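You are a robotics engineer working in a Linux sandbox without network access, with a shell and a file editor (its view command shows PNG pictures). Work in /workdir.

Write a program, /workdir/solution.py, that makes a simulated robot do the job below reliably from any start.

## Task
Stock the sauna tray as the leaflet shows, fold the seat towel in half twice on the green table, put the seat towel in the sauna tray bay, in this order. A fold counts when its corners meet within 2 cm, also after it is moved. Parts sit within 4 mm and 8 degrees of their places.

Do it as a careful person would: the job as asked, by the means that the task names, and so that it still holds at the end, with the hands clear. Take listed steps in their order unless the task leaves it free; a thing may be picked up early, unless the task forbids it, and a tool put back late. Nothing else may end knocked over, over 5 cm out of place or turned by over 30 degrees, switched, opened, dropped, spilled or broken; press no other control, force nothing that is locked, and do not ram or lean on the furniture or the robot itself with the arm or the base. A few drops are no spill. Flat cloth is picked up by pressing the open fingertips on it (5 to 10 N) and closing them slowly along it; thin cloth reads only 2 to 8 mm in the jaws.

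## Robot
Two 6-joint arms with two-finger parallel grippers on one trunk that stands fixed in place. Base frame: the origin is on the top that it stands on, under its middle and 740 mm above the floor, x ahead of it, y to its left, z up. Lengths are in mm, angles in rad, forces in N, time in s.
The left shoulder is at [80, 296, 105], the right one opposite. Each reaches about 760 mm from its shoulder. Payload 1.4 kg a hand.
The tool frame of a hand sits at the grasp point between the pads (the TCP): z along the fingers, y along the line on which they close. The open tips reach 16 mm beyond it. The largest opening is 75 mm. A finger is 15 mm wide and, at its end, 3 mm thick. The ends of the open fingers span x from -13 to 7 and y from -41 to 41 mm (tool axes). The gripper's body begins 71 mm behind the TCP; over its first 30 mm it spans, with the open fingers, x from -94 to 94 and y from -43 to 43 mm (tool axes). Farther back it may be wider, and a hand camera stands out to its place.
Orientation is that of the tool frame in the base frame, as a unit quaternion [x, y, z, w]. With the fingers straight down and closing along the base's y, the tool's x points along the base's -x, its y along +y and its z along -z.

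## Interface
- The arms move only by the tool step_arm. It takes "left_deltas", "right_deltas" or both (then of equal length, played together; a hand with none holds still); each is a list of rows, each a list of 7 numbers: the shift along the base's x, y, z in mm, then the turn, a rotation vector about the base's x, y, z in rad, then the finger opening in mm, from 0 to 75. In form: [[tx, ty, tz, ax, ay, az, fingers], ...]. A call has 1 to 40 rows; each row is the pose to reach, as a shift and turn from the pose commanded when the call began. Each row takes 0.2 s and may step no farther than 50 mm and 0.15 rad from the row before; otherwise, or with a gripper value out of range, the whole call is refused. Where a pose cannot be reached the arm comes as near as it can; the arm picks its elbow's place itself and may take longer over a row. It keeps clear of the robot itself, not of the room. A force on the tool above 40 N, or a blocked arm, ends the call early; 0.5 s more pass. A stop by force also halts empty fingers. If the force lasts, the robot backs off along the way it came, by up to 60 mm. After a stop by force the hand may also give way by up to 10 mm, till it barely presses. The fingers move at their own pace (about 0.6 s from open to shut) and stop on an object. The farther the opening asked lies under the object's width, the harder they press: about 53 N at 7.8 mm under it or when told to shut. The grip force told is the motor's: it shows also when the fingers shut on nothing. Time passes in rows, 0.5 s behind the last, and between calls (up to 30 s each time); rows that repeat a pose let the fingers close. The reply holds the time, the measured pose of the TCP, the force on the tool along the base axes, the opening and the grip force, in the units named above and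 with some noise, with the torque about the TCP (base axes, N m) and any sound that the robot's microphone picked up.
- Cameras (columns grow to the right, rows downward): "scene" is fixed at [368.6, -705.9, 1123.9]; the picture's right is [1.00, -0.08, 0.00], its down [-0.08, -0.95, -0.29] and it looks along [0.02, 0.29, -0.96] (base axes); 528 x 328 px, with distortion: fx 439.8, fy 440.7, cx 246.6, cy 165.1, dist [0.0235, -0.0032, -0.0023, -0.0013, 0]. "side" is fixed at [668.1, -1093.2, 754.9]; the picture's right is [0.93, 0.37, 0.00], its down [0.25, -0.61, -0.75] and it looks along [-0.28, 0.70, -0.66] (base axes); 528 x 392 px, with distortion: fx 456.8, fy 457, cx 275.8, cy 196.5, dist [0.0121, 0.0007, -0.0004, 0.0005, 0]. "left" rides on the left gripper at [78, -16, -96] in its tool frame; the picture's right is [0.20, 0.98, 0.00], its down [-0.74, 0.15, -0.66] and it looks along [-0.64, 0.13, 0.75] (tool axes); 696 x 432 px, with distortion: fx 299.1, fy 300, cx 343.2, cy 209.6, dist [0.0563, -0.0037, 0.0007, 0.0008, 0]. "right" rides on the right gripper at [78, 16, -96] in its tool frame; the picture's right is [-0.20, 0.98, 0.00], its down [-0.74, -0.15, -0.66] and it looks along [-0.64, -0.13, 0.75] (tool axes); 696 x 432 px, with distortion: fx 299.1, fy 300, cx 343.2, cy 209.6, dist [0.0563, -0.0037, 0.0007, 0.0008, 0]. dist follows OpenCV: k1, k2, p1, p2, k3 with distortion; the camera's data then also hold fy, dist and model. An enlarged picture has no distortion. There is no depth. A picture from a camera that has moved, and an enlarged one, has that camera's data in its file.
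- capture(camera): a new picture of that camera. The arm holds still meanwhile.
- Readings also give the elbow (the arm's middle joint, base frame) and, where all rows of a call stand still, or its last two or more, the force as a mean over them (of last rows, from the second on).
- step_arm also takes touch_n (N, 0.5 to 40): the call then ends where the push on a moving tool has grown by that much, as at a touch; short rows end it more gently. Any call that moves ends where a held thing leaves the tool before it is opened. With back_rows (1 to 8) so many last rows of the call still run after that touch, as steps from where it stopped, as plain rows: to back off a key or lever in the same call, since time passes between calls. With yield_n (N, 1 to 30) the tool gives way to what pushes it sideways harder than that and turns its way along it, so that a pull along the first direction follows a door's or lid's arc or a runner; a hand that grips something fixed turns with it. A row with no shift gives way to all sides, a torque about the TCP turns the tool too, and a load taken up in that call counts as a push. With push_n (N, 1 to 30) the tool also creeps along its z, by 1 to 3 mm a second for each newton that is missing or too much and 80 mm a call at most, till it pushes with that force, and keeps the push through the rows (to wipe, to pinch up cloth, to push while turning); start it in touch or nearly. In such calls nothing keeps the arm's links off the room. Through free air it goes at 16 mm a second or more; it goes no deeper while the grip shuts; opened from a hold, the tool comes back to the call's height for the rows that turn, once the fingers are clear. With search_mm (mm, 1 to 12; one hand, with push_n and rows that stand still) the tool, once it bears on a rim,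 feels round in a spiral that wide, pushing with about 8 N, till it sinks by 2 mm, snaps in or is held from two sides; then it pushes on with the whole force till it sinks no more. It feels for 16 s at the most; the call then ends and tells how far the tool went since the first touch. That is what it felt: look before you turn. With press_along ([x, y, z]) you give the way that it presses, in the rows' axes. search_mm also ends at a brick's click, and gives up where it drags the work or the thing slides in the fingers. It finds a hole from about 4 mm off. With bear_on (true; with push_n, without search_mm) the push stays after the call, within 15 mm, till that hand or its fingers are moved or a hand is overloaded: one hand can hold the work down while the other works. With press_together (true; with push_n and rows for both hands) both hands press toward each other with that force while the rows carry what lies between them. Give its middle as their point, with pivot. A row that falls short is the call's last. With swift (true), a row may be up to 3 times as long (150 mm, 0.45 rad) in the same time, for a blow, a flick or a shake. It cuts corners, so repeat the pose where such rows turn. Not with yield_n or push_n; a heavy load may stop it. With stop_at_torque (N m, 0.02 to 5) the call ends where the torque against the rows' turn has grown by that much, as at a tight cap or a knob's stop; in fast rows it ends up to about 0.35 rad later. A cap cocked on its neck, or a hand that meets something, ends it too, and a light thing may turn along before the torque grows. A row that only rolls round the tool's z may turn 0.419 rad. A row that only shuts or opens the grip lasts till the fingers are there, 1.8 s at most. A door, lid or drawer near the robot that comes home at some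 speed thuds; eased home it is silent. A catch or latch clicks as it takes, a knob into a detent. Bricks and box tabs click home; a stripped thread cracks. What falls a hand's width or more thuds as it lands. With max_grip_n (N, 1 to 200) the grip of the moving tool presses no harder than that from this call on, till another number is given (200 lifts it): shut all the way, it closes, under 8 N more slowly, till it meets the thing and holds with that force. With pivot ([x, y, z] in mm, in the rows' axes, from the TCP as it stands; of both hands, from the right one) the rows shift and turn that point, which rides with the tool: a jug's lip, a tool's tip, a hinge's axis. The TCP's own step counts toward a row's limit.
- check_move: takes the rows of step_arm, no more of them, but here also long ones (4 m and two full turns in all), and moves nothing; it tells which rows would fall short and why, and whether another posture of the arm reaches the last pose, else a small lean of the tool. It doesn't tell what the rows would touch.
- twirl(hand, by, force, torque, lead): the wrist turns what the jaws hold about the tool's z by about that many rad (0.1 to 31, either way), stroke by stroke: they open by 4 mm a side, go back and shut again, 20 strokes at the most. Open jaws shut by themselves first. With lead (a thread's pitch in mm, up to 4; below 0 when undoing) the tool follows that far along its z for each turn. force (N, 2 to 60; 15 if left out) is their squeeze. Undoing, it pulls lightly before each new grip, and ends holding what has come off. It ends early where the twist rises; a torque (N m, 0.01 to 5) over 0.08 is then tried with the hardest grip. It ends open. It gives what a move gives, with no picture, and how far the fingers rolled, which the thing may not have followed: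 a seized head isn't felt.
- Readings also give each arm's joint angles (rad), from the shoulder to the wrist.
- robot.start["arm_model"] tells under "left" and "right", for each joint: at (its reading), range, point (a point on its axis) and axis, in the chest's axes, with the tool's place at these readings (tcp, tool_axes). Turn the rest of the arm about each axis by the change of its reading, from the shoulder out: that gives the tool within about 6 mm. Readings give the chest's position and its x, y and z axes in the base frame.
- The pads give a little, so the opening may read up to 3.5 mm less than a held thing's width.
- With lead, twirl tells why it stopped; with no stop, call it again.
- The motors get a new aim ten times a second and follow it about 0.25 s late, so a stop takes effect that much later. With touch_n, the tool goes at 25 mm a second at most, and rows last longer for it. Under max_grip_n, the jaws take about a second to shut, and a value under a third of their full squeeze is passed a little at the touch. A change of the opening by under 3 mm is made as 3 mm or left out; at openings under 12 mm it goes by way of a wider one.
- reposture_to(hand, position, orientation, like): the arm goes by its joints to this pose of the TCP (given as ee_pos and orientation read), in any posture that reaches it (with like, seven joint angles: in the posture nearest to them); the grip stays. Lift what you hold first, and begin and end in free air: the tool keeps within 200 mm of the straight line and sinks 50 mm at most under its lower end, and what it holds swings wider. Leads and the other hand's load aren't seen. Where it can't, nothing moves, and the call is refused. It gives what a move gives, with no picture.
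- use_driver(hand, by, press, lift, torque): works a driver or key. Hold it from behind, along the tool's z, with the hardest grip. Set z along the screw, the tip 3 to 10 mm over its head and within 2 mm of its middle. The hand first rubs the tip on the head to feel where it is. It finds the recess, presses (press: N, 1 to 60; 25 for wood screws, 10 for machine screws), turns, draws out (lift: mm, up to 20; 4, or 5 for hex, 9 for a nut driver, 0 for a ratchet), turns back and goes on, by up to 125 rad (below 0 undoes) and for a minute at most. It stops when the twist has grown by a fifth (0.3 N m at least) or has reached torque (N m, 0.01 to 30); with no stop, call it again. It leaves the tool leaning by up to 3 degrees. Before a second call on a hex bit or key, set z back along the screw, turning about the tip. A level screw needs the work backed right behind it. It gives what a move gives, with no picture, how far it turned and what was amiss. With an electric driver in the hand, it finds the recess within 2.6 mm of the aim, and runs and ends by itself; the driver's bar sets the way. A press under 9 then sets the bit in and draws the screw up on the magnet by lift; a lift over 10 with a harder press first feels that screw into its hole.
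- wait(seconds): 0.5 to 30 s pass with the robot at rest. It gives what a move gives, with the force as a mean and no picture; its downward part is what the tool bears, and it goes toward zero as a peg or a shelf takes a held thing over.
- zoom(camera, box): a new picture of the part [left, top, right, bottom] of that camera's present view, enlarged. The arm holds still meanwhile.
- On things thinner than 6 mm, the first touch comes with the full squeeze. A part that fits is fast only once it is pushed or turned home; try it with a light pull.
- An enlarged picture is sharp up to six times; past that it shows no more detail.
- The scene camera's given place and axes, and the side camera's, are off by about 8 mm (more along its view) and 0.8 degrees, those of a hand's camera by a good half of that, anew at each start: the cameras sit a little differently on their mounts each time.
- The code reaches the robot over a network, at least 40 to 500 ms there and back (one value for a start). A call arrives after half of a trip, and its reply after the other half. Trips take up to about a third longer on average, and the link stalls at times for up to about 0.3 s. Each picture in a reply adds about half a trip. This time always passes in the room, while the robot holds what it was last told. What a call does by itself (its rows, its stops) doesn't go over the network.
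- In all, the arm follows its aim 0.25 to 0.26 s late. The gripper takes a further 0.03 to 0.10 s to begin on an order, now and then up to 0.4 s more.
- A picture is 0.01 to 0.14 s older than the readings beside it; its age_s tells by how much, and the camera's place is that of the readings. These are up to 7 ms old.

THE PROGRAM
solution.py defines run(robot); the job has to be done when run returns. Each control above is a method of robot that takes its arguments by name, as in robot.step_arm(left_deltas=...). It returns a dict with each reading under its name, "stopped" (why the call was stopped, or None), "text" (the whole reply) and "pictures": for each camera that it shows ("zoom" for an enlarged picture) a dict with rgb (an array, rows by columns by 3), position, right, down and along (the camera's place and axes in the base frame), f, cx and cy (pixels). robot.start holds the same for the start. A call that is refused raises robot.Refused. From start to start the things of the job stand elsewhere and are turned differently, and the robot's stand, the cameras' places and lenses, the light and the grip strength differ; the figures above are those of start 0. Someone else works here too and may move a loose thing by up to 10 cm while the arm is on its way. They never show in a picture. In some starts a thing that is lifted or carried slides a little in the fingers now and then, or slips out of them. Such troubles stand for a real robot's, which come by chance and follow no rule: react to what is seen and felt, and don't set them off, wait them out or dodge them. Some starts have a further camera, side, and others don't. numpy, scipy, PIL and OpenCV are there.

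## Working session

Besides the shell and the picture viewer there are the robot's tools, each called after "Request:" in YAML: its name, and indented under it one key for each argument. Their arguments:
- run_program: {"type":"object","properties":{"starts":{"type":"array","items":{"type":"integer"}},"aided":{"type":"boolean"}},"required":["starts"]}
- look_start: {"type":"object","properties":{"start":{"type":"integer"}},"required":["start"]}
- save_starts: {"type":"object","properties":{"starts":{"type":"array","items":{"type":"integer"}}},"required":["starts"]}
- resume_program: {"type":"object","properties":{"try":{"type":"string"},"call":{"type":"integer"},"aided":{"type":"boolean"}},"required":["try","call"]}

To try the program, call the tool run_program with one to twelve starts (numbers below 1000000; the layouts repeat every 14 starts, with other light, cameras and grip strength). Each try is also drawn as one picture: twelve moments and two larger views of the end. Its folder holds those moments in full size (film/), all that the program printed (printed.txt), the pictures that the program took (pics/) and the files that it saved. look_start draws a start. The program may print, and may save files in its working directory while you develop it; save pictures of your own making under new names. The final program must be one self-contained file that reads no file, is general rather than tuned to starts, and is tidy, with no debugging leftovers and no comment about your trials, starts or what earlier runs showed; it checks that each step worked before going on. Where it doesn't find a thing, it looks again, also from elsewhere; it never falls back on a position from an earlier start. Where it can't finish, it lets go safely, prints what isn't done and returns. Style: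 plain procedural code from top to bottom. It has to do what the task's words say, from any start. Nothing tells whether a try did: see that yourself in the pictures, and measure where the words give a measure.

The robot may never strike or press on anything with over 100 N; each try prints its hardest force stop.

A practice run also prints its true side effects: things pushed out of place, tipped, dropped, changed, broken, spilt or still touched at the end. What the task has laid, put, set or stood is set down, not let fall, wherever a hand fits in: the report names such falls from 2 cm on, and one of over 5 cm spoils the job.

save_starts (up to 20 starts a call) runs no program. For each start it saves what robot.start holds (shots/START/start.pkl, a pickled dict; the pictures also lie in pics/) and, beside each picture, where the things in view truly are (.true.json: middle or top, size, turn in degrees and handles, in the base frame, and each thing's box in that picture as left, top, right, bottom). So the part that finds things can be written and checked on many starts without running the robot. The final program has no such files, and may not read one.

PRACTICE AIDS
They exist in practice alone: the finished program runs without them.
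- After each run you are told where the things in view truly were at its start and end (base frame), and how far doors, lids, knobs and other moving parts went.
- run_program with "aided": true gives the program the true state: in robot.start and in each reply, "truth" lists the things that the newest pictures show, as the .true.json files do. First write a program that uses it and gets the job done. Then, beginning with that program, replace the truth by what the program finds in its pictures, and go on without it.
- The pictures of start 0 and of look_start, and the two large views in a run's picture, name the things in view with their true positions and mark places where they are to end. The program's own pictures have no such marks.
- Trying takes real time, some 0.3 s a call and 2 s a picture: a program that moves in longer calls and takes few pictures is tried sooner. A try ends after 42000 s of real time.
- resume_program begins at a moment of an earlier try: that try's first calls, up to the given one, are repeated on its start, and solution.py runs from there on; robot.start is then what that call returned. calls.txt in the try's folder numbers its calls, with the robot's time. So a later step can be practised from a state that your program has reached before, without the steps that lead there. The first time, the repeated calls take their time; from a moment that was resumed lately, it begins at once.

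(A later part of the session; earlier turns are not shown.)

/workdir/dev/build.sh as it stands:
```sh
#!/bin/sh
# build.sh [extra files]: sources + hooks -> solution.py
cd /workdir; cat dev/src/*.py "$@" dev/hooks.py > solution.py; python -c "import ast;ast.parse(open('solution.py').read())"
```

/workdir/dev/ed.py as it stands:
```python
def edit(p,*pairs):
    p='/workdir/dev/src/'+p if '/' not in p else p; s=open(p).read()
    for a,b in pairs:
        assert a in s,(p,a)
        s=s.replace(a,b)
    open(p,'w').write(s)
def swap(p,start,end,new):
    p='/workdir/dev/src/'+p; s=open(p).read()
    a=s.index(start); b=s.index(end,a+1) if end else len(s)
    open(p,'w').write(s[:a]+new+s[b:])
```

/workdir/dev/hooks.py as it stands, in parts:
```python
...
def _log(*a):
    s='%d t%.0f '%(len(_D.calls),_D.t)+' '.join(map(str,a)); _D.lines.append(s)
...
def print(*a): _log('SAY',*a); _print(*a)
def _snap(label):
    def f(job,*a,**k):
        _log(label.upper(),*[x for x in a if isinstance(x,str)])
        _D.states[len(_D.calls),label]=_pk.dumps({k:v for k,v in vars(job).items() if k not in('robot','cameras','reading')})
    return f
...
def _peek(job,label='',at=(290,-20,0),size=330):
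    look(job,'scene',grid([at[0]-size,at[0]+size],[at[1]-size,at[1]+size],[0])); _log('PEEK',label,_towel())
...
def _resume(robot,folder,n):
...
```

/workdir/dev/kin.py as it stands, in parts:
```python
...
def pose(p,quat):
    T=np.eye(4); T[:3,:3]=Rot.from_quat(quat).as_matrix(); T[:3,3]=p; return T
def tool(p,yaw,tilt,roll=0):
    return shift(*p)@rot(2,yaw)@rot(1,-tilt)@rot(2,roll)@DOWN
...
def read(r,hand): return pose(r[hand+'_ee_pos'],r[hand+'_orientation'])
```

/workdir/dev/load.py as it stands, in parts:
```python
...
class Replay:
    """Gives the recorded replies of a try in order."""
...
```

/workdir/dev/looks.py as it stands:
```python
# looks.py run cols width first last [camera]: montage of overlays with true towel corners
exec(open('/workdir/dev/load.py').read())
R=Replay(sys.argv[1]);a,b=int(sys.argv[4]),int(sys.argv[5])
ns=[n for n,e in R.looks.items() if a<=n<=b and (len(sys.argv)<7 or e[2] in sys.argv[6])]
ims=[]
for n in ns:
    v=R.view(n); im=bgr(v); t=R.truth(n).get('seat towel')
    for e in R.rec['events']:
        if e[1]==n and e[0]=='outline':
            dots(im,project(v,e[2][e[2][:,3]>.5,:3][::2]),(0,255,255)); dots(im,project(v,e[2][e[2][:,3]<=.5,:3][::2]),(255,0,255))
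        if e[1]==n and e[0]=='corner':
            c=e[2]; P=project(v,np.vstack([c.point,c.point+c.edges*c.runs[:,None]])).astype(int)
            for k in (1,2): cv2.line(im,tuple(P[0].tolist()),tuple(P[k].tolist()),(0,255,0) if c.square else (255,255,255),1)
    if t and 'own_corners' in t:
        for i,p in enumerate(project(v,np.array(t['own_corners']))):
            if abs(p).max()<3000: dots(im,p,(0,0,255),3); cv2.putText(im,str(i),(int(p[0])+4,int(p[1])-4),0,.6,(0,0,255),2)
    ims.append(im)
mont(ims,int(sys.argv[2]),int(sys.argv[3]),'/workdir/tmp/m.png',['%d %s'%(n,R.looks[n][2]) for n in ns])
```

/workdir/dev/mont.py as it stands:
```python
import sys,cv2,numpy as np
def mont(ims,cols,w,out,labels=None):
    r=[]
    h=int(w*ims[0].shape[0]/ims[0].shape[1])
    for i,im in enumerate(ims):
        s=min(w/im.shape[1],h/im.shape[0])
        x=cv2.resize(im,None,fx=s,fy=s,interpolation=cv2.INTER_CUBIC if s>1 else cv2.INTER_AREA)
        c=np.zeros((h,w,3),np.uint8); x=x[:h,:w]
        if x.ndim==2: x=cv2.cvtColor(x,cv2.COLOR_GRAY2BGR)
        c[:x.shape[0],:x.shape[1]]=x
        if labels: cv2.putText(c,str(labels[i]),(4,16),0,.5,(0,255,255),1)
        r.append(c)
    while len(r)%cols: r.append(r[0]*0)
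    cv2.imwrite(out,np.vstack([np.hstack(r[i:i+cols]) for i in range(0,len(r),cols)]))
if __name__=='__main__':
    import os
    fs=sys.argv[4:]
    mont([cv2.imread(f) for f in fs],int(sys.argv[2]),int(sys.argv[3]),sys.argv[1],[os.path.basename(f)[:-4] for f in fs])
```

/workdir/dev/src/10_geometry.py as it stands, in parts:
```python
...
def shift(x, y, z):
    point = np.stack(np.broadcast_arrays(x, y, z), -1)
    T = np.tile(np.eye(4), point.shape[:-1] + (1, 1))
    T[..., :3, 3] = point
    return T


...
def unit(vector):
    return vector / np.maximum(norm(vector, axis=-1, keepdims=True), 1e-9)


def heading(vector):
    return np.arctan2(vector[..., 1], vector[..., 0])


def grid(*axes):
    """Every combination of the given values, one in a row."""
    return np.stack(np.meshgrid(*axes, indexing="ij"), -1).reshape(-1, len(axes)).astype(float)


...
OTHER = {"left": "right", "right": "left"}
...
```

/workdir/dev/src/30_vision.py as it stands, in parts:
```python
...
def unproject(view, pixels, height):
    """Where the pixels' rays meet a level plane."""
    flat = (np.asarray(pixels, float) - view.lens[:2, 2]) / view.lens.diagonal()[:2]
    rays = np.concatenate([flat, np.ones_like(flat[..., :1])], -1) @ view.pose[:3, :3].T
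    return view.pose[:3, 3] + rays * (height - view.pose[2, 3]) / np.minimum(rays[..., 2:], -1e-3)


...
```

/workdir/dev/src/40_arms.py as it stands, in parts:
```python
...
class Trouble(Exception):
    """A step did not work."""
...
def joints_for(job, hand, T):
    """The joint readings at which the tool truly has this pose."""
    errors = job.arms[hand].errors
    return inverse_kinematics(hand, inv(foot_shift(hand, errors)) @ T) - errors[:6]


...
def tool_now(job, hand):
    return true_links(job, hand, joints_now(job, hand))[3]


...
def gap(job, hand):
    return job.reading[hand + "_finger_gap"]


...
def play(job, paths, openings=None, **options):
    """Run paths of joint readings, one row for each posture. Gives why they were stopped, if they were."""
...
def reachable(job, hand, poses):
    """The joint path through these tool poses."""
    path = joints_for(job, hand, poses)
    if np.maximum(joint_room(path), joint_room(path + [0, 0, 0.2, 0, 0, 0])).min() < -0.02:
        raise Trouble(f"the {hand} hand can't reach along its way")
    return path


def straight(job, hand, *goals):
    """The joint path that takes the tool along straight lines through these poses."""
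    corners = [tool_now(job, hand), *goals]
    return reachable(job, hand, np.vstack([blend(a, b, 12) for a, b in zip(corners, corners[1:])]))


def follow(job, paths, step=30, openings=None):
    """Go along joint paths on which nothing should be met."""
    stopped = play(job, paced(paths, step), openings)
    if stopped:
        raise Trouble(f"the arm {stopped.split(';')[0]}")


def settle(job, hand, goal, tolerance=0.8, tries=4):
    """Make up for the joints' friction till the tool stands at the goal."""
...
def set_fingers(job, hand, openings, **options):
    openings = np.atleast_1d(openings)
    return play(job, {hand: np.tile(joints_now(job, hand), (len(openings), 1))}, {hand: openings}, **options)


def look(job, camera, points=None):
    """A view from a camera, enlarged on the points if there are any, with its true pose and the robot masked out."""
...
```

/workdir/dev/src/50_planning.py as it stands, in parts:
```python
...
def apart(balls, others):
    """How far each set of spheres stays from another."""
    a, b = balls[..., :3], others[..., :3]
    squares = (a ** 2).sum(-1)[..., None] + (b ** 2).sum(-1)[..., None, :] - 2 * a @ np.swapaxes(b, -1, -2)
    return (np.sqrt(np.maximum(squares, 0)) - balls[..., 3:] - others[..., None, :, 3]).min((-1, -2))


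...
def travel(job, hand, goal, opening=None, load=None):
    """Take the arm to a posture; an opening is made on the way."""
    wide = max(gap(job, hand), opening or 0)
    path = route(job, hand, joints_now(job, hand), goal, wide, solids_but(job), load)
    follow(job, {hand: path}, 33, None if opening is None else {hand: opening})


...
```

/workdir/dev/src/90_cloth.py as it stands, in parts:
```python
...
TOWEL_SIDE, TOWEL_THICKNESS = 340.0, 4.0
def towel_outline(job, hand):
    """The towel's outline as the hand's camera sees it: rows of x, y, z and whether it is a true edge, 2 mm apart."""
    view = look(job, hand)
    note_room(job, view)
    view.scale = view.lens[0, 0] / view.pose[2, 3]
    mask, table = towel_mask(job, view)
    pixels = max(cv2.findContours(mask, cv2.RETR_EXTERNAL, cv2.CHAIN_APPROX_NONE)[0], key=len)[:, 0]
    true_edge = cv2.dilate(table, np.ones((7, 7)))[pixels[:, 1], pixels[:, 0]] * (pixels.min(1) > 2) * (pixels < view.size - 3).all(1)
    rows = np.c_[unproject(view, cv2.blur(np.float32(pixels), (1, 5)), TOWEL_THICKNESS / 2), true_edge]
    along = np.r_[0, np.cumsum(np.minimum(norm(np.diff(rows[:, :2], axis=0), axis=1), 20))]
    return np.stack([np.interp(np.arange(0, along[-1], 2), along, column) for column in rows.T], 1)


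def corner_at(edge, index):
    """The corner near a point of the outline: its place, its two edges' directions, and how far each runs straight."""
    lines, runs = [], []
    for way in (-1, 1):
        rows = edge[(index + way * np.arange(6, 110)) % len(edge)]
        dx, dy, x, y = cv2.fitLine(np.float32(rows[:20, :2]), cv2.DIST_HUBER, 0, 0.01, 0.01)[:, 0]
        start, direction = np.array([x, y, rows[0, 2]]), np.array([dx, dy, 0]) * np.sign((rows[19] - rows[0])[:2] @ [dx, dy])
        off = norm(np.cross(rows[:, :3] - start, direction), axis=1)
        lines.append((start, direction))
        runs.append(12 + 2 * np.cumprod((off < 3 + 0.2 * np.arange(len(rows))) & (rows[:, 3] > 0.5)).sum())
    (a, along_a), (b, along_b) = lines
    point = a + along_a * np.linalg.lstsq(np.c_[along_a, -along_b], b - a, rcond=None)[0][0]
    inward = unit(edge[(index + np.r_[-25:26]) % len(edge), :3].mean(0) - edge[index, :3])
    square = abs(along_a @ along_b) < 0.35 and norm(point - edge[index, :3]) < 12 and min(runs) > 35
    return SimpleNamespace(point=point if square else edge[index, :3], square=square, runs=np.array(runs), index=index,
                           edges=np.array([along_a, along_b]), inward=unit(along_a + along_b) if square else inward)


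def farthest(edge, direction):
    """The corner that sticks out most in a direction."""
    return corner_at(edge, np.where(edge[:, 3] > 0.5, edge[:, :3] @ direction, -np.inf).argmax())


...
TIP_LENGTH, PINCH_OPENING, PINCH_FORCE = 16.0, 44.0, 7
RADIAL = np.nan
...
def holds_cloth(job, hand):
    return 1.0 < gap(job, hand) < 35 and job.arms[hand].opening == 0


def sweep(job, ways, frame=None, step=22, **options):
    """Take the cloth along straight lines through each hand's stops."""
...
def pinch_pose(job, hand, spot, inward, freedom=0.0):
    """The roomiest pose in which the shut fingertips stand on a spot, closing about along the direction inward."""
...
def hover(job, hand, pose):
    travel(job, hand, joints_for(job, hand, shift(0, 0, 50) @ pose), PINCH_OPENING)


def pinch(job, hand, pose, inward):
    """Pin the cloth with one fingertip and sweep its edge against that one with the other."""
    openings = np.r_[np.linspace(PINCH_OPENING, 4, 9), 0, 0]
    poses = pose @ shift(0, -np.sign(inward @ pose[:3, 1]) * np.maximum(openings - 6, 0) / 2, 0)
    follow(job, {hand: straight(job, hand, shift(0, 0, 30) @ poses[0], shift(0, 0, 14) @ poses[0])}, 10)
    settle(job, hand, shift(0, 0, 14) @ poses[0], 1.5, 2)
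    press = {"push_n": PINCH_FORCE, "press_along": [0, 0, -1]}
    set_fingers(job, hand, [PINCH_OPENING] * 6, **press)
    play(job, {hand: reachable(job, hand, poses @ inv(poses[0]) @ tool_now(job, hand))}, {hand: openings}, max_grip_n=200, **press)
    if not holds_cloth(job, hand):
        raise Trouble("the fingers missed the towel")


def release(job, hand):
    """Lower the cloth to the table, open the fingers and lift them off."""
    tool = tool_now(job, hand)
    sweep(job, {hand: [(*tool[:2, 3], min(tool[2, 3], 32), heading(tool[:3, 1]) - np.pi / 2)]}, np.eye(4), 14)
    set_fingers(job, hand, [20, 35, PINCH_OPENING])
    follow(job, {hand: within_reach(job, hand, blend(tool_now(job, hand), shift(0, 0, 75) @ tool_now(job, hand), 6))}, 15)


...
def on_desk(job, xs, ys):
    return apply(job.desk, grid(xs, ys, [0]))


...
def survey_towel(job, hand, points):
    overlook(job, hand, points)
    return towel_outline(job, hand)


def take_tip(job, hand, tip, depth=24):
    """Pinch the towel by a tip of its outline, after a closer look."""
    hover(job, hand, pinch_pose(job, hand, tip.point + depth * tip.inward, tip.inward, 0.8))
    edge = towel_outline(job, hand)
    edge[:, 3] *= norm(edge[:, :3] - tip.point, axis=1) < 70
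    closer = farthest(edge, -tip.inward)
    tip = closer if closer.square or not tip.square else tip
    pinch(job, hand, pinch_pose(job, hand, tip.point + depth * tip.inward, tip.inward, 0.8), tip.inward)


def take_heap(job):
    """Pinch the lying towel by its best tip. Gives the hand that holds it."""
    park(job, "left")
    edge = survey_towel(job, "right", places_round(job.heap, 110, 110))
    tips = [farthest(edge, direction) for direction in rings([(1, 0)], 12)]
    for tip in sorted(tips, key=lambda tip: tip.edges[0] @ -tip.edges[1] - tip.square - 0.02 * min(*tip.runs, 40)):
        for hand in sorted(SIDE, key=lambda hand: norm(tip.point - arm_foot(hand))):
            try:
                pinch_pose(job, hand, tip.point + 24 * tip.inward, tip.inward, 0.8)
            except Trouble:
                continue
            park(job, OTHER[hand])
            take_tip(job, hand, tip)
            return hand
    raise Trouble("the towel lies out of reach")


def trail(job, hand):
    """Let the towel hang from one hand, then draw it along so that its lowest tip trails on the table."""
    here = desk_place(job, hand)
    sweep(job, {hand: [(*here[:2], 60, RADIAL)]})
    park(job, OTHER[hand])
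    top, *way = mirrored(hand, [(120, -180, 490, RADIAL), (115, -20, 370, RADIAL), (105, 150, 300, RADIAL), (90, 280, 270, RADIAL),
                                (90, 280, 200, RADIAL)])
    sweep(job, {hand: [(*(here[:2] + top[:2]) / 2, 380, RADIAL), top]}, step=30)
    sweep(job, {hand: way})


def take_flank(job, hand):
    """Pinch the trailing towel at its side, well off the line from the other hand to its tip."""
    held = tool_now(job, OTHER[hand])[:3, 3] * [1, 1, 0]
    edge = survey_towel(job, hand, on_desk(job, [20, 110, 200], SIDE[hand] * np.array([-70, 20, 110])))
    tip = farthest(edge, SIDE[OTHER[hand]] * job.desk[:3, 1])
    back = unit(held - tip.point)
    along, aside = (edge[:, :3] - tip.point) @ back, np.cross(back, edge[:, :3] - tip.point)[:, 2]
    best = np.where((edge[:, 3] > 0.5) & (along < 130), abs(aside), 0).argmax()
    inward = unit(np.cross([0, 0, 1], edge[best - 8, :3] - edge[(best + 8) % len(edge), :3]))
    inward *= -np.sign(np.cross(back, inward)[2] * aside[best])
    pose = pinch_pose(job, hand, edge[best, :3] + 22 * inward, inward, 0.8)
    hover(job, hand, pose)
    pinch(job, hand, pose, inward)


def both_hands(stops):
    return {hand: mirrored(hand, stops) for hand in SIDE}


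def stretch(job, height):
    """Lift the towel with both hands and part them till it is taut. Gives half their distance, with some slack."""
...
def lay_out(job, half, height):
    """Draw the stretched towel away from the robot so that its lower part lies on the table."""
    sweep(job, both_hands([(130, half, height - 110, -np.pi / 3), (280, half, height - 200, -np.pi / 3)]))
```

View /workdir/runs/028_start2/film.png

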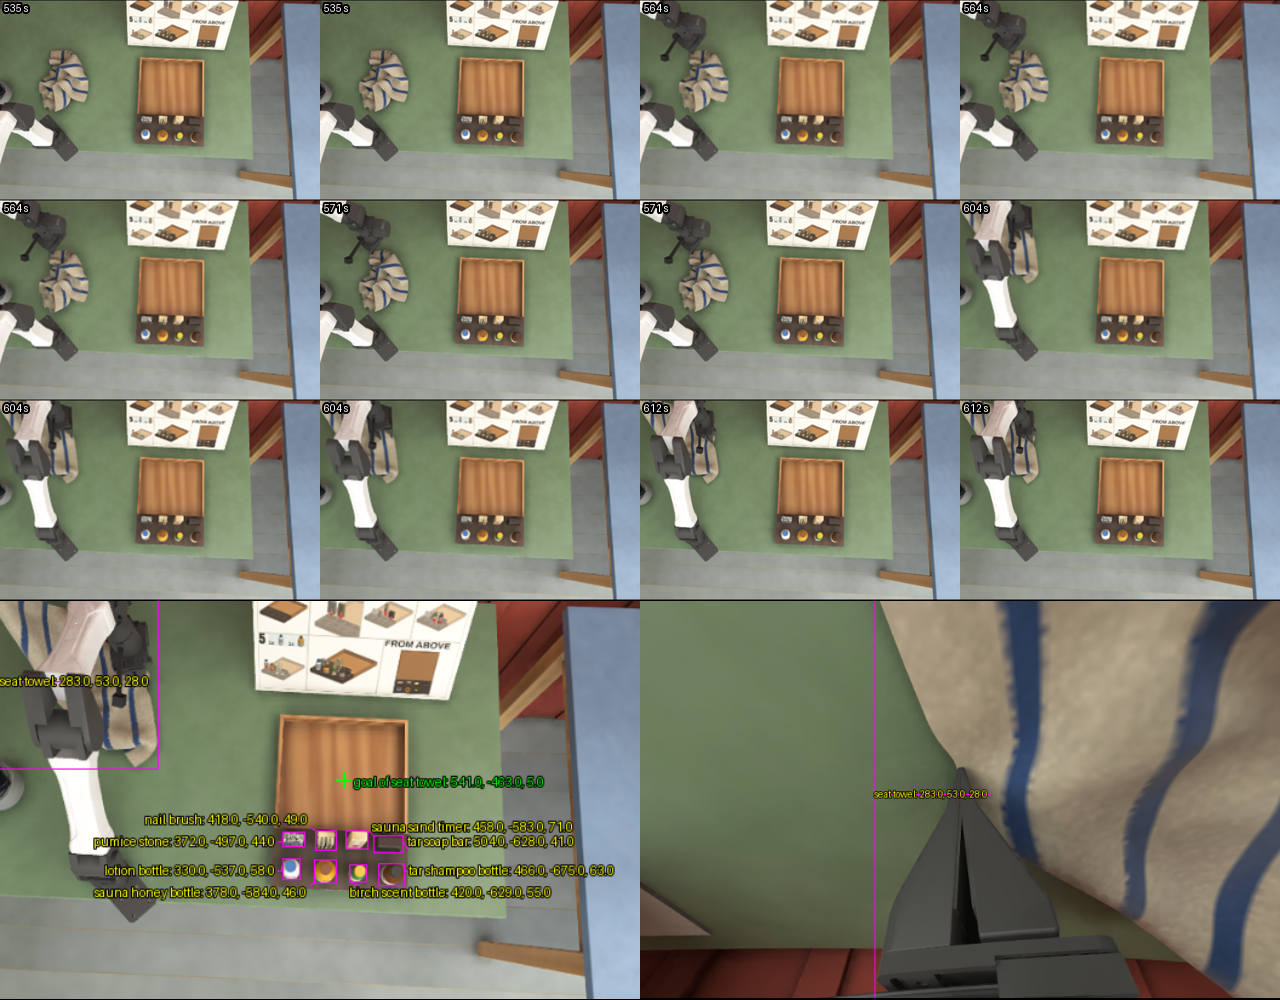

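```bash
cd /workdir && cat > tmp/e.py <<'EOF'
exec(open('/workdir/dev/ed.py').read())
edit('90_cloth.py',
('''    rows = np.c_[unproject(view, cv2.blur(np.float32(pixels), (1, 5)), TOWEL_THICKNESS / 2), true_edge]
''','''    rows = np.c_[unproject(view, cv2.blur(np.float32(pixels), (1, 5)), TOWEL_THICKNESS / 2), true_edge]
    rows = rows[::1 if cv2.contourArea(np.float32(rows[:, :2]), True) > 0 else -1]
'''),
('''    """The towel's outline as the hand's camera sees it: rows of x, y, z and whether it is a true edge, 2 mm apart."""''',
'''    """The towel's outline, anticlockwise, in the hand camera's view: rows 2 mm apart of x, y, z and if it is a true edge."""'''),
('''    inward = unit(edge[(index + np.r_[-25:26]) % len(edge), :3].mean(0) - edge[index, :3])
''','''    inward = unit(np.cross([0, 0, 1], edge[(index + 14) % len(edge), :3] - edge[index - 14, :3]))
'''))
swap('90_cloth.py','def take_tip','def take_heap','''def take_tip(job, hand, tip):
    """Pinch the towel by a tip of its outline, after a closer look."""
    for depth in (24, 32, 42):
        hover(job, hand, pinch_pose(job, hand, tip.point + depth * tip.inward, tip.inward, 0.8))
        edge = towel_outline(job, hand)
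        edge[:, 3] *= norm(edge[:, :3] - tip.point, axis=1) < 60
        closer = farthest(edge, -tip.inward)
        tip = closer if edge[:, 3].any() and (closer.square or not tip.square) else tip
        if pinch(job, hand, pinch_pose(job, hand, tip.point + depth * tip.inward, tip.inward, 0.8), tip.inward):
            return
        release(job, hand)
    raise Trouble("the fingers missed the towel")


''')
edit('90_cloth.py',('''    if not holds_cloth(job, hand):
        raise Trouble("the fingers missed the towel")
''','''    return holds_cloth(job, hand)
'''),
('''    sweep(job, {hand: [(*tool[:2, 3], min(tool[2, 3], 32), heading(tool[:3, 1]) - np.pi / 2)]}, np.eye(4), 14)
''','''    if holds_cloth(job, hand) and tool[2, 3] > 36:
        sweep(job, {hand: [(*tool[:2, 3], 32, heading(tool[:3, 1]) - np.pi / 2)]}, np.eye(4), 14)
'''),
('''(90, 280, 270, RADIAL),
                                (90, 280, 200, RADIAL)])''','''(90, 280, 270, RADIAL),
                                (90, 300, 180, RADIAL), (90, 320, 50, RADIAL)])'''))
swap('90_cloth.py','''    best = np.where((edge[:, 3] > 0.5) & (along''','def both_hands','''    edge[:, 3] *= along < 150
    take_tip(job, hand, farthest(edge, np.cross([0, 0, 1], back) * np.sign(aside[(abs(aside) * edge[:, 3]).argmax()])))


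''')
EOF
python tmp/e.py && cat > dev/x3.py <<'EOF'


def _main(robot):
    job=_resume(robot,'028_start2',331); hand='left'; other=OTHER[hand]
    sweep(job,{hand:[(90,300,180,RADIAL),(90,320,50,RADIAL)]})
    take_flank(job,other); look(job,other)
    half=stretch(job,330); _log('half',half); _peek(job)
    lay_out(job,half,330); _peek(job)
    release(job,other)
    edge=survey_towel(job,other,on_desk(job,[-20,60,140],[-100,0,100]))
    tip=farthest(edge,-job.desk[:3,0])
    _snap('end')(job)
EOF
sh dev/build.sh dev/x3.py
```

```text
(no output)
```

Request:
resume_program:
  try: "028_start2"
  call: 331
  aided: true

```text
start 2: the program ran to its end; ended at 624 s after 16 calls; force stops 0; side effects: st cloth is still touched; picture: runs/029_start2/film.png
truly, at the start (base frame, mm): tar shampoo bottle middle [453.0, -198.0, 57.0], turned -25.0 degrees; lotion bottle middle [154.0, -330.0, 52.0], turned 131.0 degrees; birch scent bottle middle [250.0, -316.0, 49.0], turned -47.0 degrees; sauna honey bottle middle [179.0, -428.0, 40.0], turned -138.0 degrees; tar soap bar middle [300.0, -375.0, 35.0], turned 103.0 degrees; sauna sand timer middle [482.0, -267.0, 9.0], turned -44.0 degrees; nail brush middle [354.0, -253.0, 43.0], turned -136.0 degrees; pumice stone middle [242.0, -461.0, 38.0], turned 78.0 degrees; seat towel middle [217.0, -139.0, 21.0], its own corners [[182.0, -137.0, 3.0], [99.0, -172.0, 3.0], [236.0, -263.0, 3.0], [270.0, 8.0, 3.0]], 29% lying open; green table top [375.0, -191.0, 0.0], turned -45.0 degrees; sauna tray bay top [541.0, -463.0, 5.0], turned -45.0 degrees; sauna tray middle [502.0, -502.0, 15.0], turned -45.0 degrees
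truly, at the end (base frame, mm): tar shampoo bottle middle [466.0, -675.0, 63.0], turned -69.0 degrees; lotion bottle middle [330.0, -537.0, 58.0], turned 11.0 degrees; birch scent bottle middle [420.0, -629.0, 55.0], turned 147.0 degrees; sauna honey bottle middle [378.0, -584.0, 46.0], turned 117.0 degrees; tar soap bar middle [504.0, -628.0, 41.0], turned 135.0 degrees; sauna sand timer middle [458.0, -583.0, 71.0], turned -45.0 degrees; nail brush middle [418.0, -540.0, 49.0], turned -45.0 degrees; pumice stone middle [372.0, -497.0, 44.0], turned 134.0 degrees; seat towel middle [280.0, 58.0, 11.0], its own corners [[375.0, -2.0, 8.0], [235.0, -154.0, 3.0], [268.0, 83.0, 3.0], [271.0, 242.0, 44.0]], 46% lying open; green table top [375.0, -191.0, 0.0], turned -45.0 degrees; sauna tray bay top [541.0, -463.0, 5.0], turned -45.0 degrees
<run_path>.Trouble: the arm stopped in row 5 (right hand): the held thing left the tool
347 t624 END cpu 0 8
```

```bash
cd /workdir && cut -c1-220 runs/029_start2/log.txt && python dev/looks.py 029_start2 2 640 330 400
```

```text
336 t596   step l 9 d 3.1 41.3 -152.4 at 268 235 54 F 0 0 0 gap 2.2 55.8  
336 t596 TAKE_FLANK right
337 t601   step r 20 d 509.1 177.1 0.6 at 341 -379 334 F -1 -1 0 gap 75.1 0.0  
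338 t604   step r 12 d -157.1 318.9 9.4 at 182 -59 345 F 0 -1 -2 gap 75.1 0.1  
339 t604  outline right 450 TRUE 371 -2 13 | 232 -154 3 | 264 87 3 | 269 241 37 open 0.46
339 t604  corner 261 -160 BLUNT 113 runs [12 54] true#1 err 28.9 -5.5 -1.0
339 t604  corner 385 -14 BLUNT 128 runs [220  12] true#0 err 14.2 -12.2 -11.0
339 t604 TAKE_TIP right
340 t609   step r 18 d 182.6 55.2 -274.8 at 364 -5 70 F -2 -1 -0 gap 44.0 0.1  
341 t609  outline right 678 TRUE 371 -2 13 | 232 -154 3 | 264 87 3 | 269 241 37 open 0.46
341 t609  corner 384 -13 BLUNT 142 runs [62 60] true#0 err 13.2 -10.6 -11.0
341 t609 PINCH right
342 t611   step r 5 d 18.0 -3.8 -35.8 at 383 -10 35 F 0 1 1 gap 44.0 0.1  
343 t612   step r 1 d -1.0 1.3 -0.7 at 382 -9 34 F -0 -0 1 gap 44.0 0.1  
344 t614   step r 6 d 0.0 0.0 0.0 at 381 -9 24 F -0 1 7 gap 44.0 0.4 {'push_n': 7} 
345 t622   step r 11 d -18.0 6.3 -0.0 at 368 -5 23 F 2 0 8 gap 1.1 1.3 {'max_grip_n': 200, 'push_n': 7} 
346 t622 STRETCH
347 t624   step l 8 d -0.3 0.2 17.3 at 269 236 62 F 0 0 -1 gap 2.2 55.8  stopped in row 5 (right hand): the held thing left the tool; the commanded pose is now the
347 t624   step r 8 d -0.4 -0.8 51.1 at 365 -2 48 F -2 -2 -1 gap 1.1 0.0  stopped in row 5 (right hand): the held thing left the tool; the commanded pose is now the
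347 t624 CRASH <run_path>.Trouble: the arm stopped in row 5 (right hand): the held thing left the tool < 1788, in sweep < 1902, in stretch < 1937, in _main < 2050, in run < Traceback (most recent call last):
347 t624 END cpu 0 8
```

View /workdir/tmp/m.png

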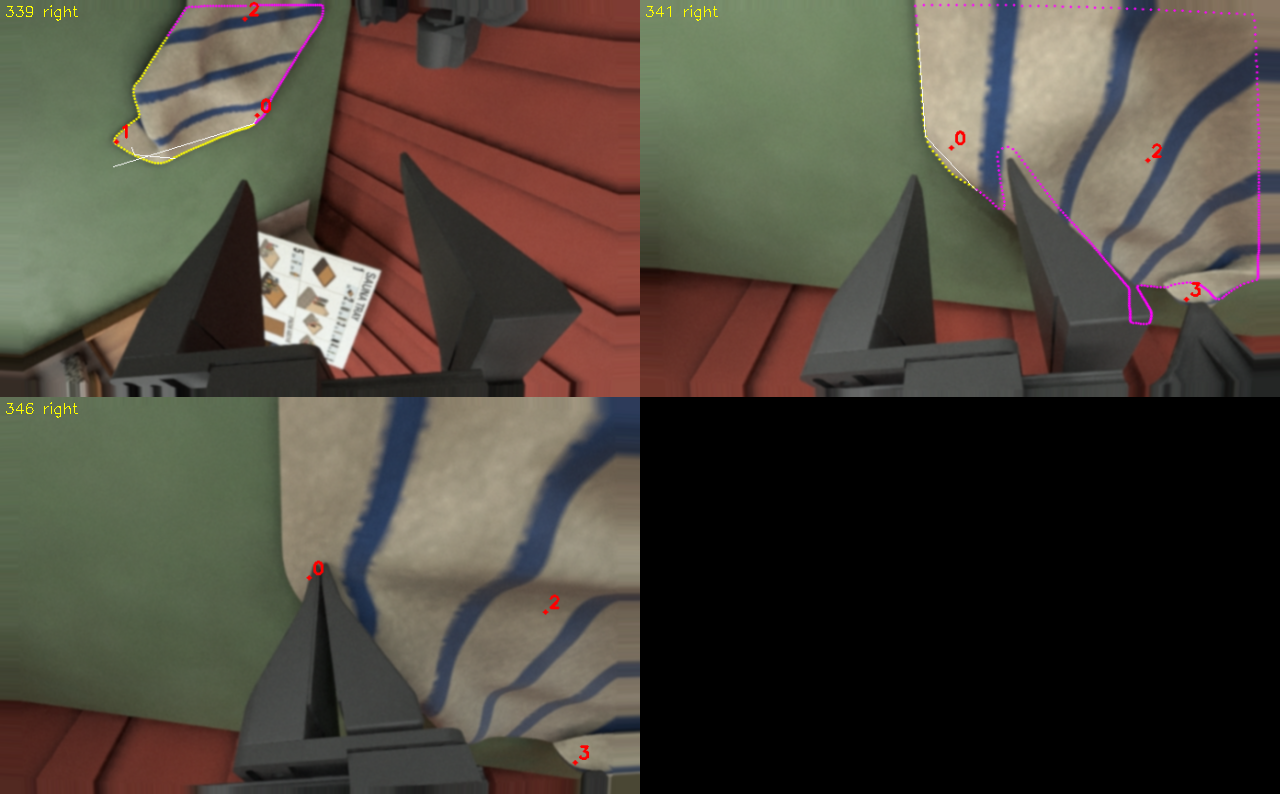

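```bash
cd /workdir && python - <<'EOF'
import pickle
import sys
exec(open('/workdir/dev/load.py').read())
R=Replay('029_start2')
for n in (344,345,347):
    name,kw,r=R.rec['calls'][n-1]
    print(n,name,{k:(np.round(v,2).tolist() if 'deltas' in k else v) for k,v in kw.items()})
    print(r['text'][:1500]); print()
EOF
grep -n "max_grip" dev/src/*.py | cut -c1-200; grep -h "push_n" runs/02[2-8]*/log.txt | cut -c1-170
```

```text
344 step_arm {'right_deltas': [[0.0, 0.0, 0.0, -0.0, -0.0, -0.0, 44.0], [0.0, 0.0, 0.0, -0.0, -0.0, -0.0, 44.0], [0.0, 0.0, 0.0, -0.0, -0.0, -0.0, 44.0], [0.0, 0.0, 0.0, -0.0, -0.0, -0.0, 44.0], [0.0, 0.0, 0.0, -0.0, -0.0, -0.0, 44.0], [0.0, 0.0, 0.0, -0.0, -0.0, -0.0, 44.0]], 'push_n': 7, 'press_along': [0, 0, -1]}
t: 614.1
left_ee_pos: [268.2, 234.9, 54.3]
left_orientation: [0.139, 0.989, -0.017, 0.04]
left_force: [0.0, -0.4, 0.3]
left_mean force: [-0.26, -0.08, 0.61]
left_torque: [-0.01, 0.01, -0.07]
left_finger_gap: 2.2
left_grasp_force: 55.8
left_joint angles: [0.284, -0.079, 0.0, 2.173, 0.963, 1.55, 0.007]
left_elbow: [60.1, 300.1, 368.0]
right_ee_pos: [381.0, -9.1, 23.6]
right_orientation: [-0.591, 0.806, -0.001, 0.007]
right_force: [-0.3, 1.1, 7.0]
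right_mean force: [0.1, 0.61, 3.51]
right_torque: [0.08, 0.13, -0.03]
right_finger_gap: 44.0
right_grasp_force: 0.4
right_joint angles: [0.784, 0.841, 0.0, 1.035, 1.251, 1.573, -0.48]
right_elbow: [214.1, -146.9, 280.9]
right joints allow a turn about the tool's z of: [2.618, -1.571]
chest position: [-0.1, 0.0, 105.1]
chest axes: [[1.0, 0.0, 0.0001], [0.0, 1.0, 0.0], [-0.0001, 0.0, 1.0]]

345 step_arm {'right_deltas': [[-0.0, 0.0, -0.0, 0.0, -0.0, -0.0, 44.0], [-2.37, 0.83, -0.01, 0.0, 0.0, 0.0, 39.0], [-4.74, 1.66, -0.01, 0.0, 0.0, 0.0, 34.0], [-7.12, 2.49, -0.02, 0.0, 0.0, 0.0, 29.0], [-9.49, 3.31, -0.02, 0.0, 0.0, 0.0, 24.0], [-11.86, 4.14, -0.03, 0.0, 0.0, 0.0, 19.0], [-14.23, 4.97, -0.03, 0.0, 0.0, 0.0, 14.0], [-16.61, 5.8, -0.04, 0.0, 0.0, 0.0, 9.0], [-18.03, 6.3, -0.04, 0.0, 0.0, 0.0, 4.0], [-18.03, 6.3, -0.04, 0.0, 0.0, 0.0, 0.0], [-18.03, 6.3, -0.04, 0.0, 0.0, 0.0, 0.0]], 'max_grip_n': 200, 'push_n': 7, 'press_along': [0, 0, -1]}
t: 621.9
left_ee_pos: [268.2, 234.9, 54.3]
left_orientation: [0.139, 0.989, -0.017, 0.04]
left_force: [-0.3, 0.3, 0.5]
left_mean force: [0.06, -0.08, 0.4]
left_torque: [0.04, -0.01, -0.08]
left_finger_gap: 2.2
left_grasp_force: 55.8
left_joint angles: [0.284, -0.079, 0.0, 2.173, 0.963, 1.55, 0.007]
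left_elbow: [60.1, 300.1, 368.0]
right_ee_pos: [368.0, -5.3, 22.8]
right_orientation: [-0.594, 0.804, -0.007, 0.012]
right_force: [2.3, 0.4, 7.6]
right_mean force: [2.41, 0.72, 7.47]
right_torque: [0.06, -0.01, -0.01]
right_finger_gap: 1.1
right_grasp_force: 1.3
right_joint angles: [0.817, 0.799, 0.0, 1.115, 1.206, 1.59, -0.456]
right_elbow: [203.1, -148.1, 289.1]
right joints allow a turn about the tool's z of: [2.618, -1.571]
chest position: [-0.1, 0.0, 105.1]
chest axes: [[1.0, 0.0, 0.0001], [0.0, 1.0, 0.0], [-0.0001, 0.0, 1.0]]

347 step_arm {'left_deltas': [[-0.04, 0.02, 2.17, -0.0, -0.0, 0.0, 0.0], [-0.08, 0.04, 4.33, -0.0, -0.0, 0.0, 0.0], [-0.11, 0.06, 6.5, -0.0, -0.0, 0.0, 0.0], [-0.15, 0.08, 8.66, -0.0, -0.0, 0.0, 0.0], [-0.19, 0.1, 10.83, -0.0, -0.01, 0.0, 0.0], [-0.23, 0.12, 12.99, -0.0, -0.01, 0.0, 0.0], [-0.27, 0.14, 15.16, -0.01, -0.01, 0.0, 0.0], [-0.31, 0.16, 17.32, -0.01, -0.01, 0.0, 0.0]], 'right_deltas': [[-0.04, -0.11, 6.38, 0.0, 0.0, -0.06, 0.0], [-0.09, -0.22, 12.77, 0.0, 0.01, -0.12, 0.0], [-0.13, -0.33, 19.15, 0.01, 0.01, -0.18, 0.0], [-0.19, -0.43, 25.54, 0.01, 0.01, -0.25, 0.0], [-0.24, -0.54, 31.93, 0.01, 0.01, -0.31, 0.0], [-0.31, -0.64, 38.31, 0.01, 0.02, -0.37, 0.0], [-0.37, -0.74, 44.7, 0.02, 0.02, -0.43, 0.0], [-0.44, -0.84, 51.09, 0.02, 0.02, -0.49, 0.0]]}
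t: 623.8
left_ee_pos: [269.2, 235.7, 62.3]
left_orientation: [0.135, 0.99, -0.017, 0.043]
left_force: [0.4, 0.3, -0.7]
left_torque: [0.03, 0.0, -0.08]
left_finger_gap: 2.2
left_grasp_force: 55.8
left_joint angles: [0.279, -0.089, 0.0, 2.15, 0.99, 1.548, 0.009]
left_elbow: [56.9, 301.0, 368.1]
right_ee_pos: [365.1, -2.0, 47.8]
right_orientation: [-0.48, 0.877, 0.006, 0.008]
right_force: [-1.7, -1.9, -0.9]
right_torque: [0.0, 0.01, -0.03]
right_finger_gap: 1.1
right_grasp_force: 0.0
right_joint angles: [0.792, 0.819, 0.0, 0.979, 1.325, 1.562, -0.208]
right_elbow: [208.9, -148.9, 286.0]
left joints allow a turn about the tool's z of: [2.094, -2.094]
right joints allow a turn about the tool's z of: [2.269, -1.92]
chest position: [-0.1, 0.0, 105.1]
chest axes: [[1.0, 0.0, 0.0], [0.0, 1.0, 0.0], [0.0, 0.0, 1.0]]
stopped in row 5 (right hand): the held thing left the tool; the commanded pose is now the measured one

dev/src/80_stocking.py:147:    set_fingers(job, "right", [0] * 3, max_grip_n=GRIP_FORCE)
dev/src/90_cloth.py:148:    play(job, {hand: reachable(job, hand, poses @ inv(poses[0]) @ tool_now(job, hand))}, {hand: openings}, max_grip_n=200, **press)
319 t567   step l 6 d 0.0 0.0 0.0 at 263 -8 26 F 0 1 8 gap 44.0 0.1 {'push_n': 7} 
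320 t570   step l 11 d 2.6 -19.0 0.4 at 264 -24 27 F -0 2 7 gap 2.7 56.8 {'push_n': 7} 
334 t604   step r 6 d 0.0 0.0 0.0 at 303 -234 23 F 1 1 6 gap 44.0 0.1 {'push_n': 7} 
335 t612   step r 11 d -8.5 17.3 -0.0 at 296 -219 22 F 2 -1 6 gap 4.1 17.9 {'push_n': 7} 
338 t609   step r 6 d 0.0 0.0 0.0 at 376 -28 20 F 2 2 11 gap 44.0 0.0 {'push_n': 7} 
339 t612   step r 11 d -15.5 11.2 -0.0 at 365 -19 20 F 1 -2 7 gap 0.0 43.0 {'max_grip_n': 200, 'push_n': 7} 
```

```bash
cd /workdir && grep -n "GRIP_FORCE" dev/src/*.py | cut -c1-160; cat > dev/x3.py <<'EOF'


def _main(robot):
    job=_resume(robot,'029_start2',344); hand='right'
    inward=unit(np.array([-18.03,6.3,0])); pose=tool_now(job,hand)
    set_fingers(job,hand,[44],max_grip_n=200)
    openings = np.r_[np.linspace(PINCH_OPENING, 4, 9), 0, 0]
    poses = pose @ shift(0, -np.sign(inward @ pose[:3, 1]) * np.maximum(openings - 6, 0) / 2, 0)
    press = {"push_n": PINCH_FORCE, "press_along": [0, 0, -1]}
    for k in range(0,11,2):
        play(job, {hand: reachable(job, hand, poses[k:k+2] @ inv(poses[max(k-1,0)]) @ tool_now(job, hand))}, {hand: openings[k:k+2]}, **press)
        look(job,hand,tool_now(job,hand)[:3,3]+grid([-40,40],[-40,40],[-20,10]))
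    set_fingers(job,hand,[0,0])
    set_fingers(job,hand,[0,0],max_grip_n=200)
EOF
sh dev/build.sh dev/x3.py
```

```text
dev/src/80_stocking.py:5:GRIP_FORCE = 55
dev/src/80_stocking.py:147:    set_fingers(job, "right", [0] * 3, max_grip_n=GRIP_FORCE)
```

Request:
resume_program:
  try: "029_start2"
  call: 344
  aided: true

```text
start 2: the program ran to its end; ended at 634 s after 19 calls; force stops 0; side effects: st cloth is still touched; picture: runs/030_start2/film.png
truly, at the start (base frame, mm): tar shampoo bottle middle [453.0, -198.0, 57.0], turned -25.0 degrees; lotion bottle middle [154.0, -330.0, 52.0], turned 131.0 degrees; birch scent bottle middle [250.0, -316.0, 49.0], turned -47.0 degrees; sauna honey bottle middle [179.0, -428.0, 40.0], turned -138.0 degrees; tar soap bar middle [300.0, -375.0, 35.0], turned 103.0 degrees; sauna sand timer middle [482.0, -267.0, 9.0], turned -44.0 degrees; nail brush middle [354.0, -253.0, 43.0], turned -136.0 degrees; pumice stone middle [242.0, -461.0, 38.0], turned 78.0 degrees; seat towel middle [217.0, -139.0, 21.0], its own corners [[182.0, -137.0, 3.0], [99.0, -172.0, 3.0], [236.0, -263.0, 3.0], [270.0, 8.0, 3.0]], 29% lying open; green table top [375.0, -191.0, 0.0], turned -45.0 degrees; sauna tray bay top [541.0, -463.0, 5.0], turned -45.0 degrees; sauna tray middle [502.0, -502.0, 15.0], turned -45.0 degrees
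truly, at the end (base frame, mm): tar shampoo bottle middle [466.0, -675.0, 63.0], turned -69.0 degrees; lotion bottle middle [330.0, -537.0, 58.0], turned 11.0 degrees; birch scent bottle middle [420.0, -629.0, 55.0], turned 147.0 degrees; sauna honey bottle middle [378.0, -584.0, 46.0], turned 117.0 degrees; tar soap bar middle [504.0, -628.0, 41.0], turned 135.0 degrees; sauna sand timer middle [458.0, -583.0, 71.0], turned -45.0 degrees; nail brush middle [418.0, -540.0, 49.0], turned -45.0 degrees; pumice stone middle [372.0, -497.0, 44.0], turned 134.0 degrees; seat towel middle [281.0, 58.0, 11.0], its own corners [[375.0, -4.0, 1.0], [235.0, -154.0, 3.0], [268.0, 83.0, 3.0], [269.0, 241.0, 37.0]], 46% lying open; green table top [375.0, -191.0, 0.0], turned -45.0 degrees; sauna tray bay top [541.0, -463.0, 5.0], turned -45.0 degrees
363 t634 END cpu 0 8
```

```bash
cd /workdir && cut -c1-220 runs/030_start2/log.txt && python dev/looks.py 030_start2 3 420 330 400
```

```text
349 t618   step r 1 d 0.0 0.0 0.0 at 381 -9 24 F 1 2 7 gap 44.0 0.0 {'max_grip_n': 200} 
350 t619   step r 2 d -2.4 0.8 -0.0 at 379 -8 23 F 2 2 9 gap 38.9 0.0 {'push_n': 7} 
352 t621   step r 2 d -4.7 1.7 -0.0 at 376 -7 23 F 1 2 8 gap 29.2 0.1 {'push_n': 7} 
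354 t622   step r 2 d -4.7 1.7 -0.0 at 373 -6 23 F 1 0 8 gap 18.9 0.2 {'push_n': 7} 
356 t624   step r 2 d -4.7 1.7 -0.0 at 370 -5 23 F 4 1 8 gap 7.8 2.0 {'push_n': 7} 
358 t630   step r 2 d -1.4 0.5 -0.0 at 368 -5 22 F 2 0 8 gap 0.0 0.8 {'push_n': 7} 
360 t632   step r 1 d 0.0 -0.0 -0.0 at 368 -5 22 F 0 0 8 gap 0.0 0.9 {'push_n': 7} 
362 t633   step r 2 d 0.0 0.0 0.0 at 368 -5 22 F 1 0 8 gap 0.0 1.2  
363 t634   step r 2 d 0.0 0.0 0.0 at 368 -5 22 F 1 1 7 gap 0.0 1.2 {'max_grip_n': 200} 
363 t634 END cpu 0 8
```

View /workdir/tmp/m.png

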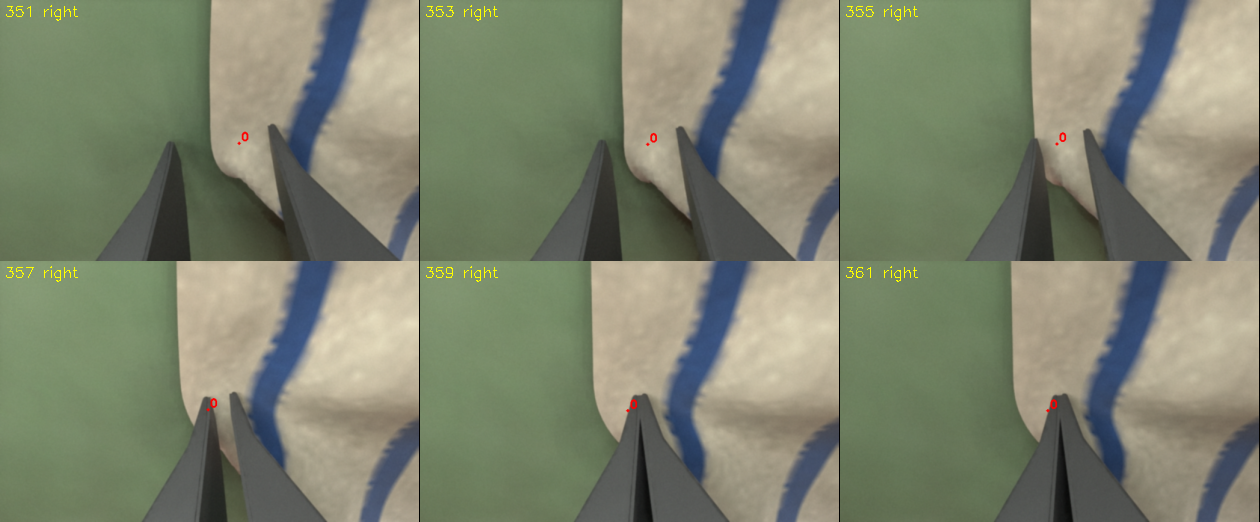

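```bash
cd /workdir
cat > dev/x3.py <<'EOF'


def _pinch(job,hand,pose,opening=60,bias=0.0,force=7,rows=8):
    travel(job, hand, joints_for(job, hand, shift(0, 0, 50) @ pose), opening)
    openings = np.r_[np.linspace(opening, 13, rows), 0, 0, 0]
    poses = pose @ shift(0, bias * np.maximum(openings - 6, 0) / 2, 0)
    follow(job, {hand: straight(job, hand, shift(0, 0, 30) @ poses[0], shift(0, 0, 14) @ poses[0])}, 10)
    settle(job, hand, shift(0, 0, 14) @ poses[0], 1.5, 2)
    press = {"push_n": force, "press_along": [0, 0, -1]}
    set_fingers(job, hand, [opening] * 6, **press)
    _zoom(job,hand)
    play(job, {hand: reachable(job, hand, poses @ inv(poses[0]) @ tool_now(job, hand))}, {hand: openings}, max_grip_n=200, **press)
    _log('PINCHED',gap(job,hand),'true z %.1f'%tool_now(job,hand)[2,3])
    _zoom(job,hand)
def _zoom(job,hand): look(job,hand,tool_now(job,hand)[:3,3]+grid([-50,50],[-50,50],[-20,10]))
def _main(robot):
    job=_resume(robot,'029_start2',341); hand='left'; other=OTHER[hand]
    inward=unit(np.array([-18.03,6.3,0]))
    _pinch(job,other,pinch_pose(job,other,np.array([384,-13,0])+38*inward,inward,0.8))
    half=stretch(job,330); _log('half',half); _peek(job); look(job,other)
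    lay_out(job,half,330); _peek(job)
    release(job,other)
    edge=survey_towel(job,other,on_desk(job,[-20,60,140],[-100,0,100]))
    tip=farthest(edge,-job.desk[:3,0])
    _snap('end')(job)
EOF
python - <<'EOF'
exec(open('/workdir/dev/ed.py').read())
edit('90_cloth.py',('np.r_[np.linspace(PINCH_OPENING, 4, 9), 0, 0]','np.r_[np.linspace(PINCH_OPENING, 13, 7), 0, 0, 0]'))
EOF
sh dev/build.sh dev/x3.py
```

```text
(no output)
```

Request:
resume_program:
  try: "029_start2"
  call: 341
  aided: true

```text
start 2: the program ran to its end; ended at 654 s after 26 calls; force stops 0; side effects: st cloth is still touched; picture: runs/031_start2/film.png
truly, at the start (base frame, mm): tar shampoo bottle middle [453.0, -198.0, 57.0], turned -25.0 degrees; lotion bottle middle [154.0, -330.0, 52.0], turned 131.0 degrees; birch scent bottle middle [250.0, -316.0, 49.0], turned -47.0 degrees; sauna honey bottle middle [179.0, -428.0, 40.0], turned -138.0 degrees; tar soap bar middle [300.0, -375.0, 35.0], turned 103.0 degrees; sauna sand timer middle [482.0, -267.0, 9.0], turned -44.0 degrees; nail brush middle [354.0, -253.0, 43.0], turned -136.0 degrees; pumice stone middle [242.0, -461.0, 38.0], turned 78.0 degrees; seat towel middle [217.0, -139.0, 21.0], its own corners [[182.0, -137.0, 3.0], [99.0, -172.0, 3.0], [236.0, -263.0, 3.0], [270.0, 8.0, 3.0]], 29% lying open; green table top [375.0, -191.0, 0.0], turned -45.0 degrees; sauna tray bay top [541.0, -463.0, 5.0], turned -45.0 degrees; sauna tray middle [502.0, -502.0, 15.0], turned -45.0 degrees
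truly, at the end (base frame, mm): tar shampoo bottle middle [466.0, -675.0, 63.0], turned -69.0 degrees; lotion bottle middle [330.0, -537.0, 58.0], turned 11.0 degrees; birch scent bottle middle [420.0, -629.0, 55.0], turned 147.0 degrees; sauna honey bottle middle [378.0, -584.0, 46.0], turned 117.0 degrees; tar soap bar middle [504.0, -628.0, 41.0], turned 135.0 degrees; sauna sand timer middle [458.0, -583.0, 71.0], turned -45.0 degrees; nail brush middle [418.0, -540.0, 49.0], turned -45.0 degrees; pumice stone middle [372.0, -497.0, 44.0], turned 134.0 degrees; seat towel middle [444.0, -68.0, 16.0], its own corners [[520.0, -136.0, 11.0], [361.0, -301.0, 3.0], [498.0, -98.0, 3.0], [454.0, 133.0, 108.0]], 43% lying open; green table top [375.0, -191.0, 0.0], turned -45.0 degrees; sauna tray bay top [541.0, -463.0, 5.0], turned -45.0 degrees
367 t653 END cpu 1 8
```

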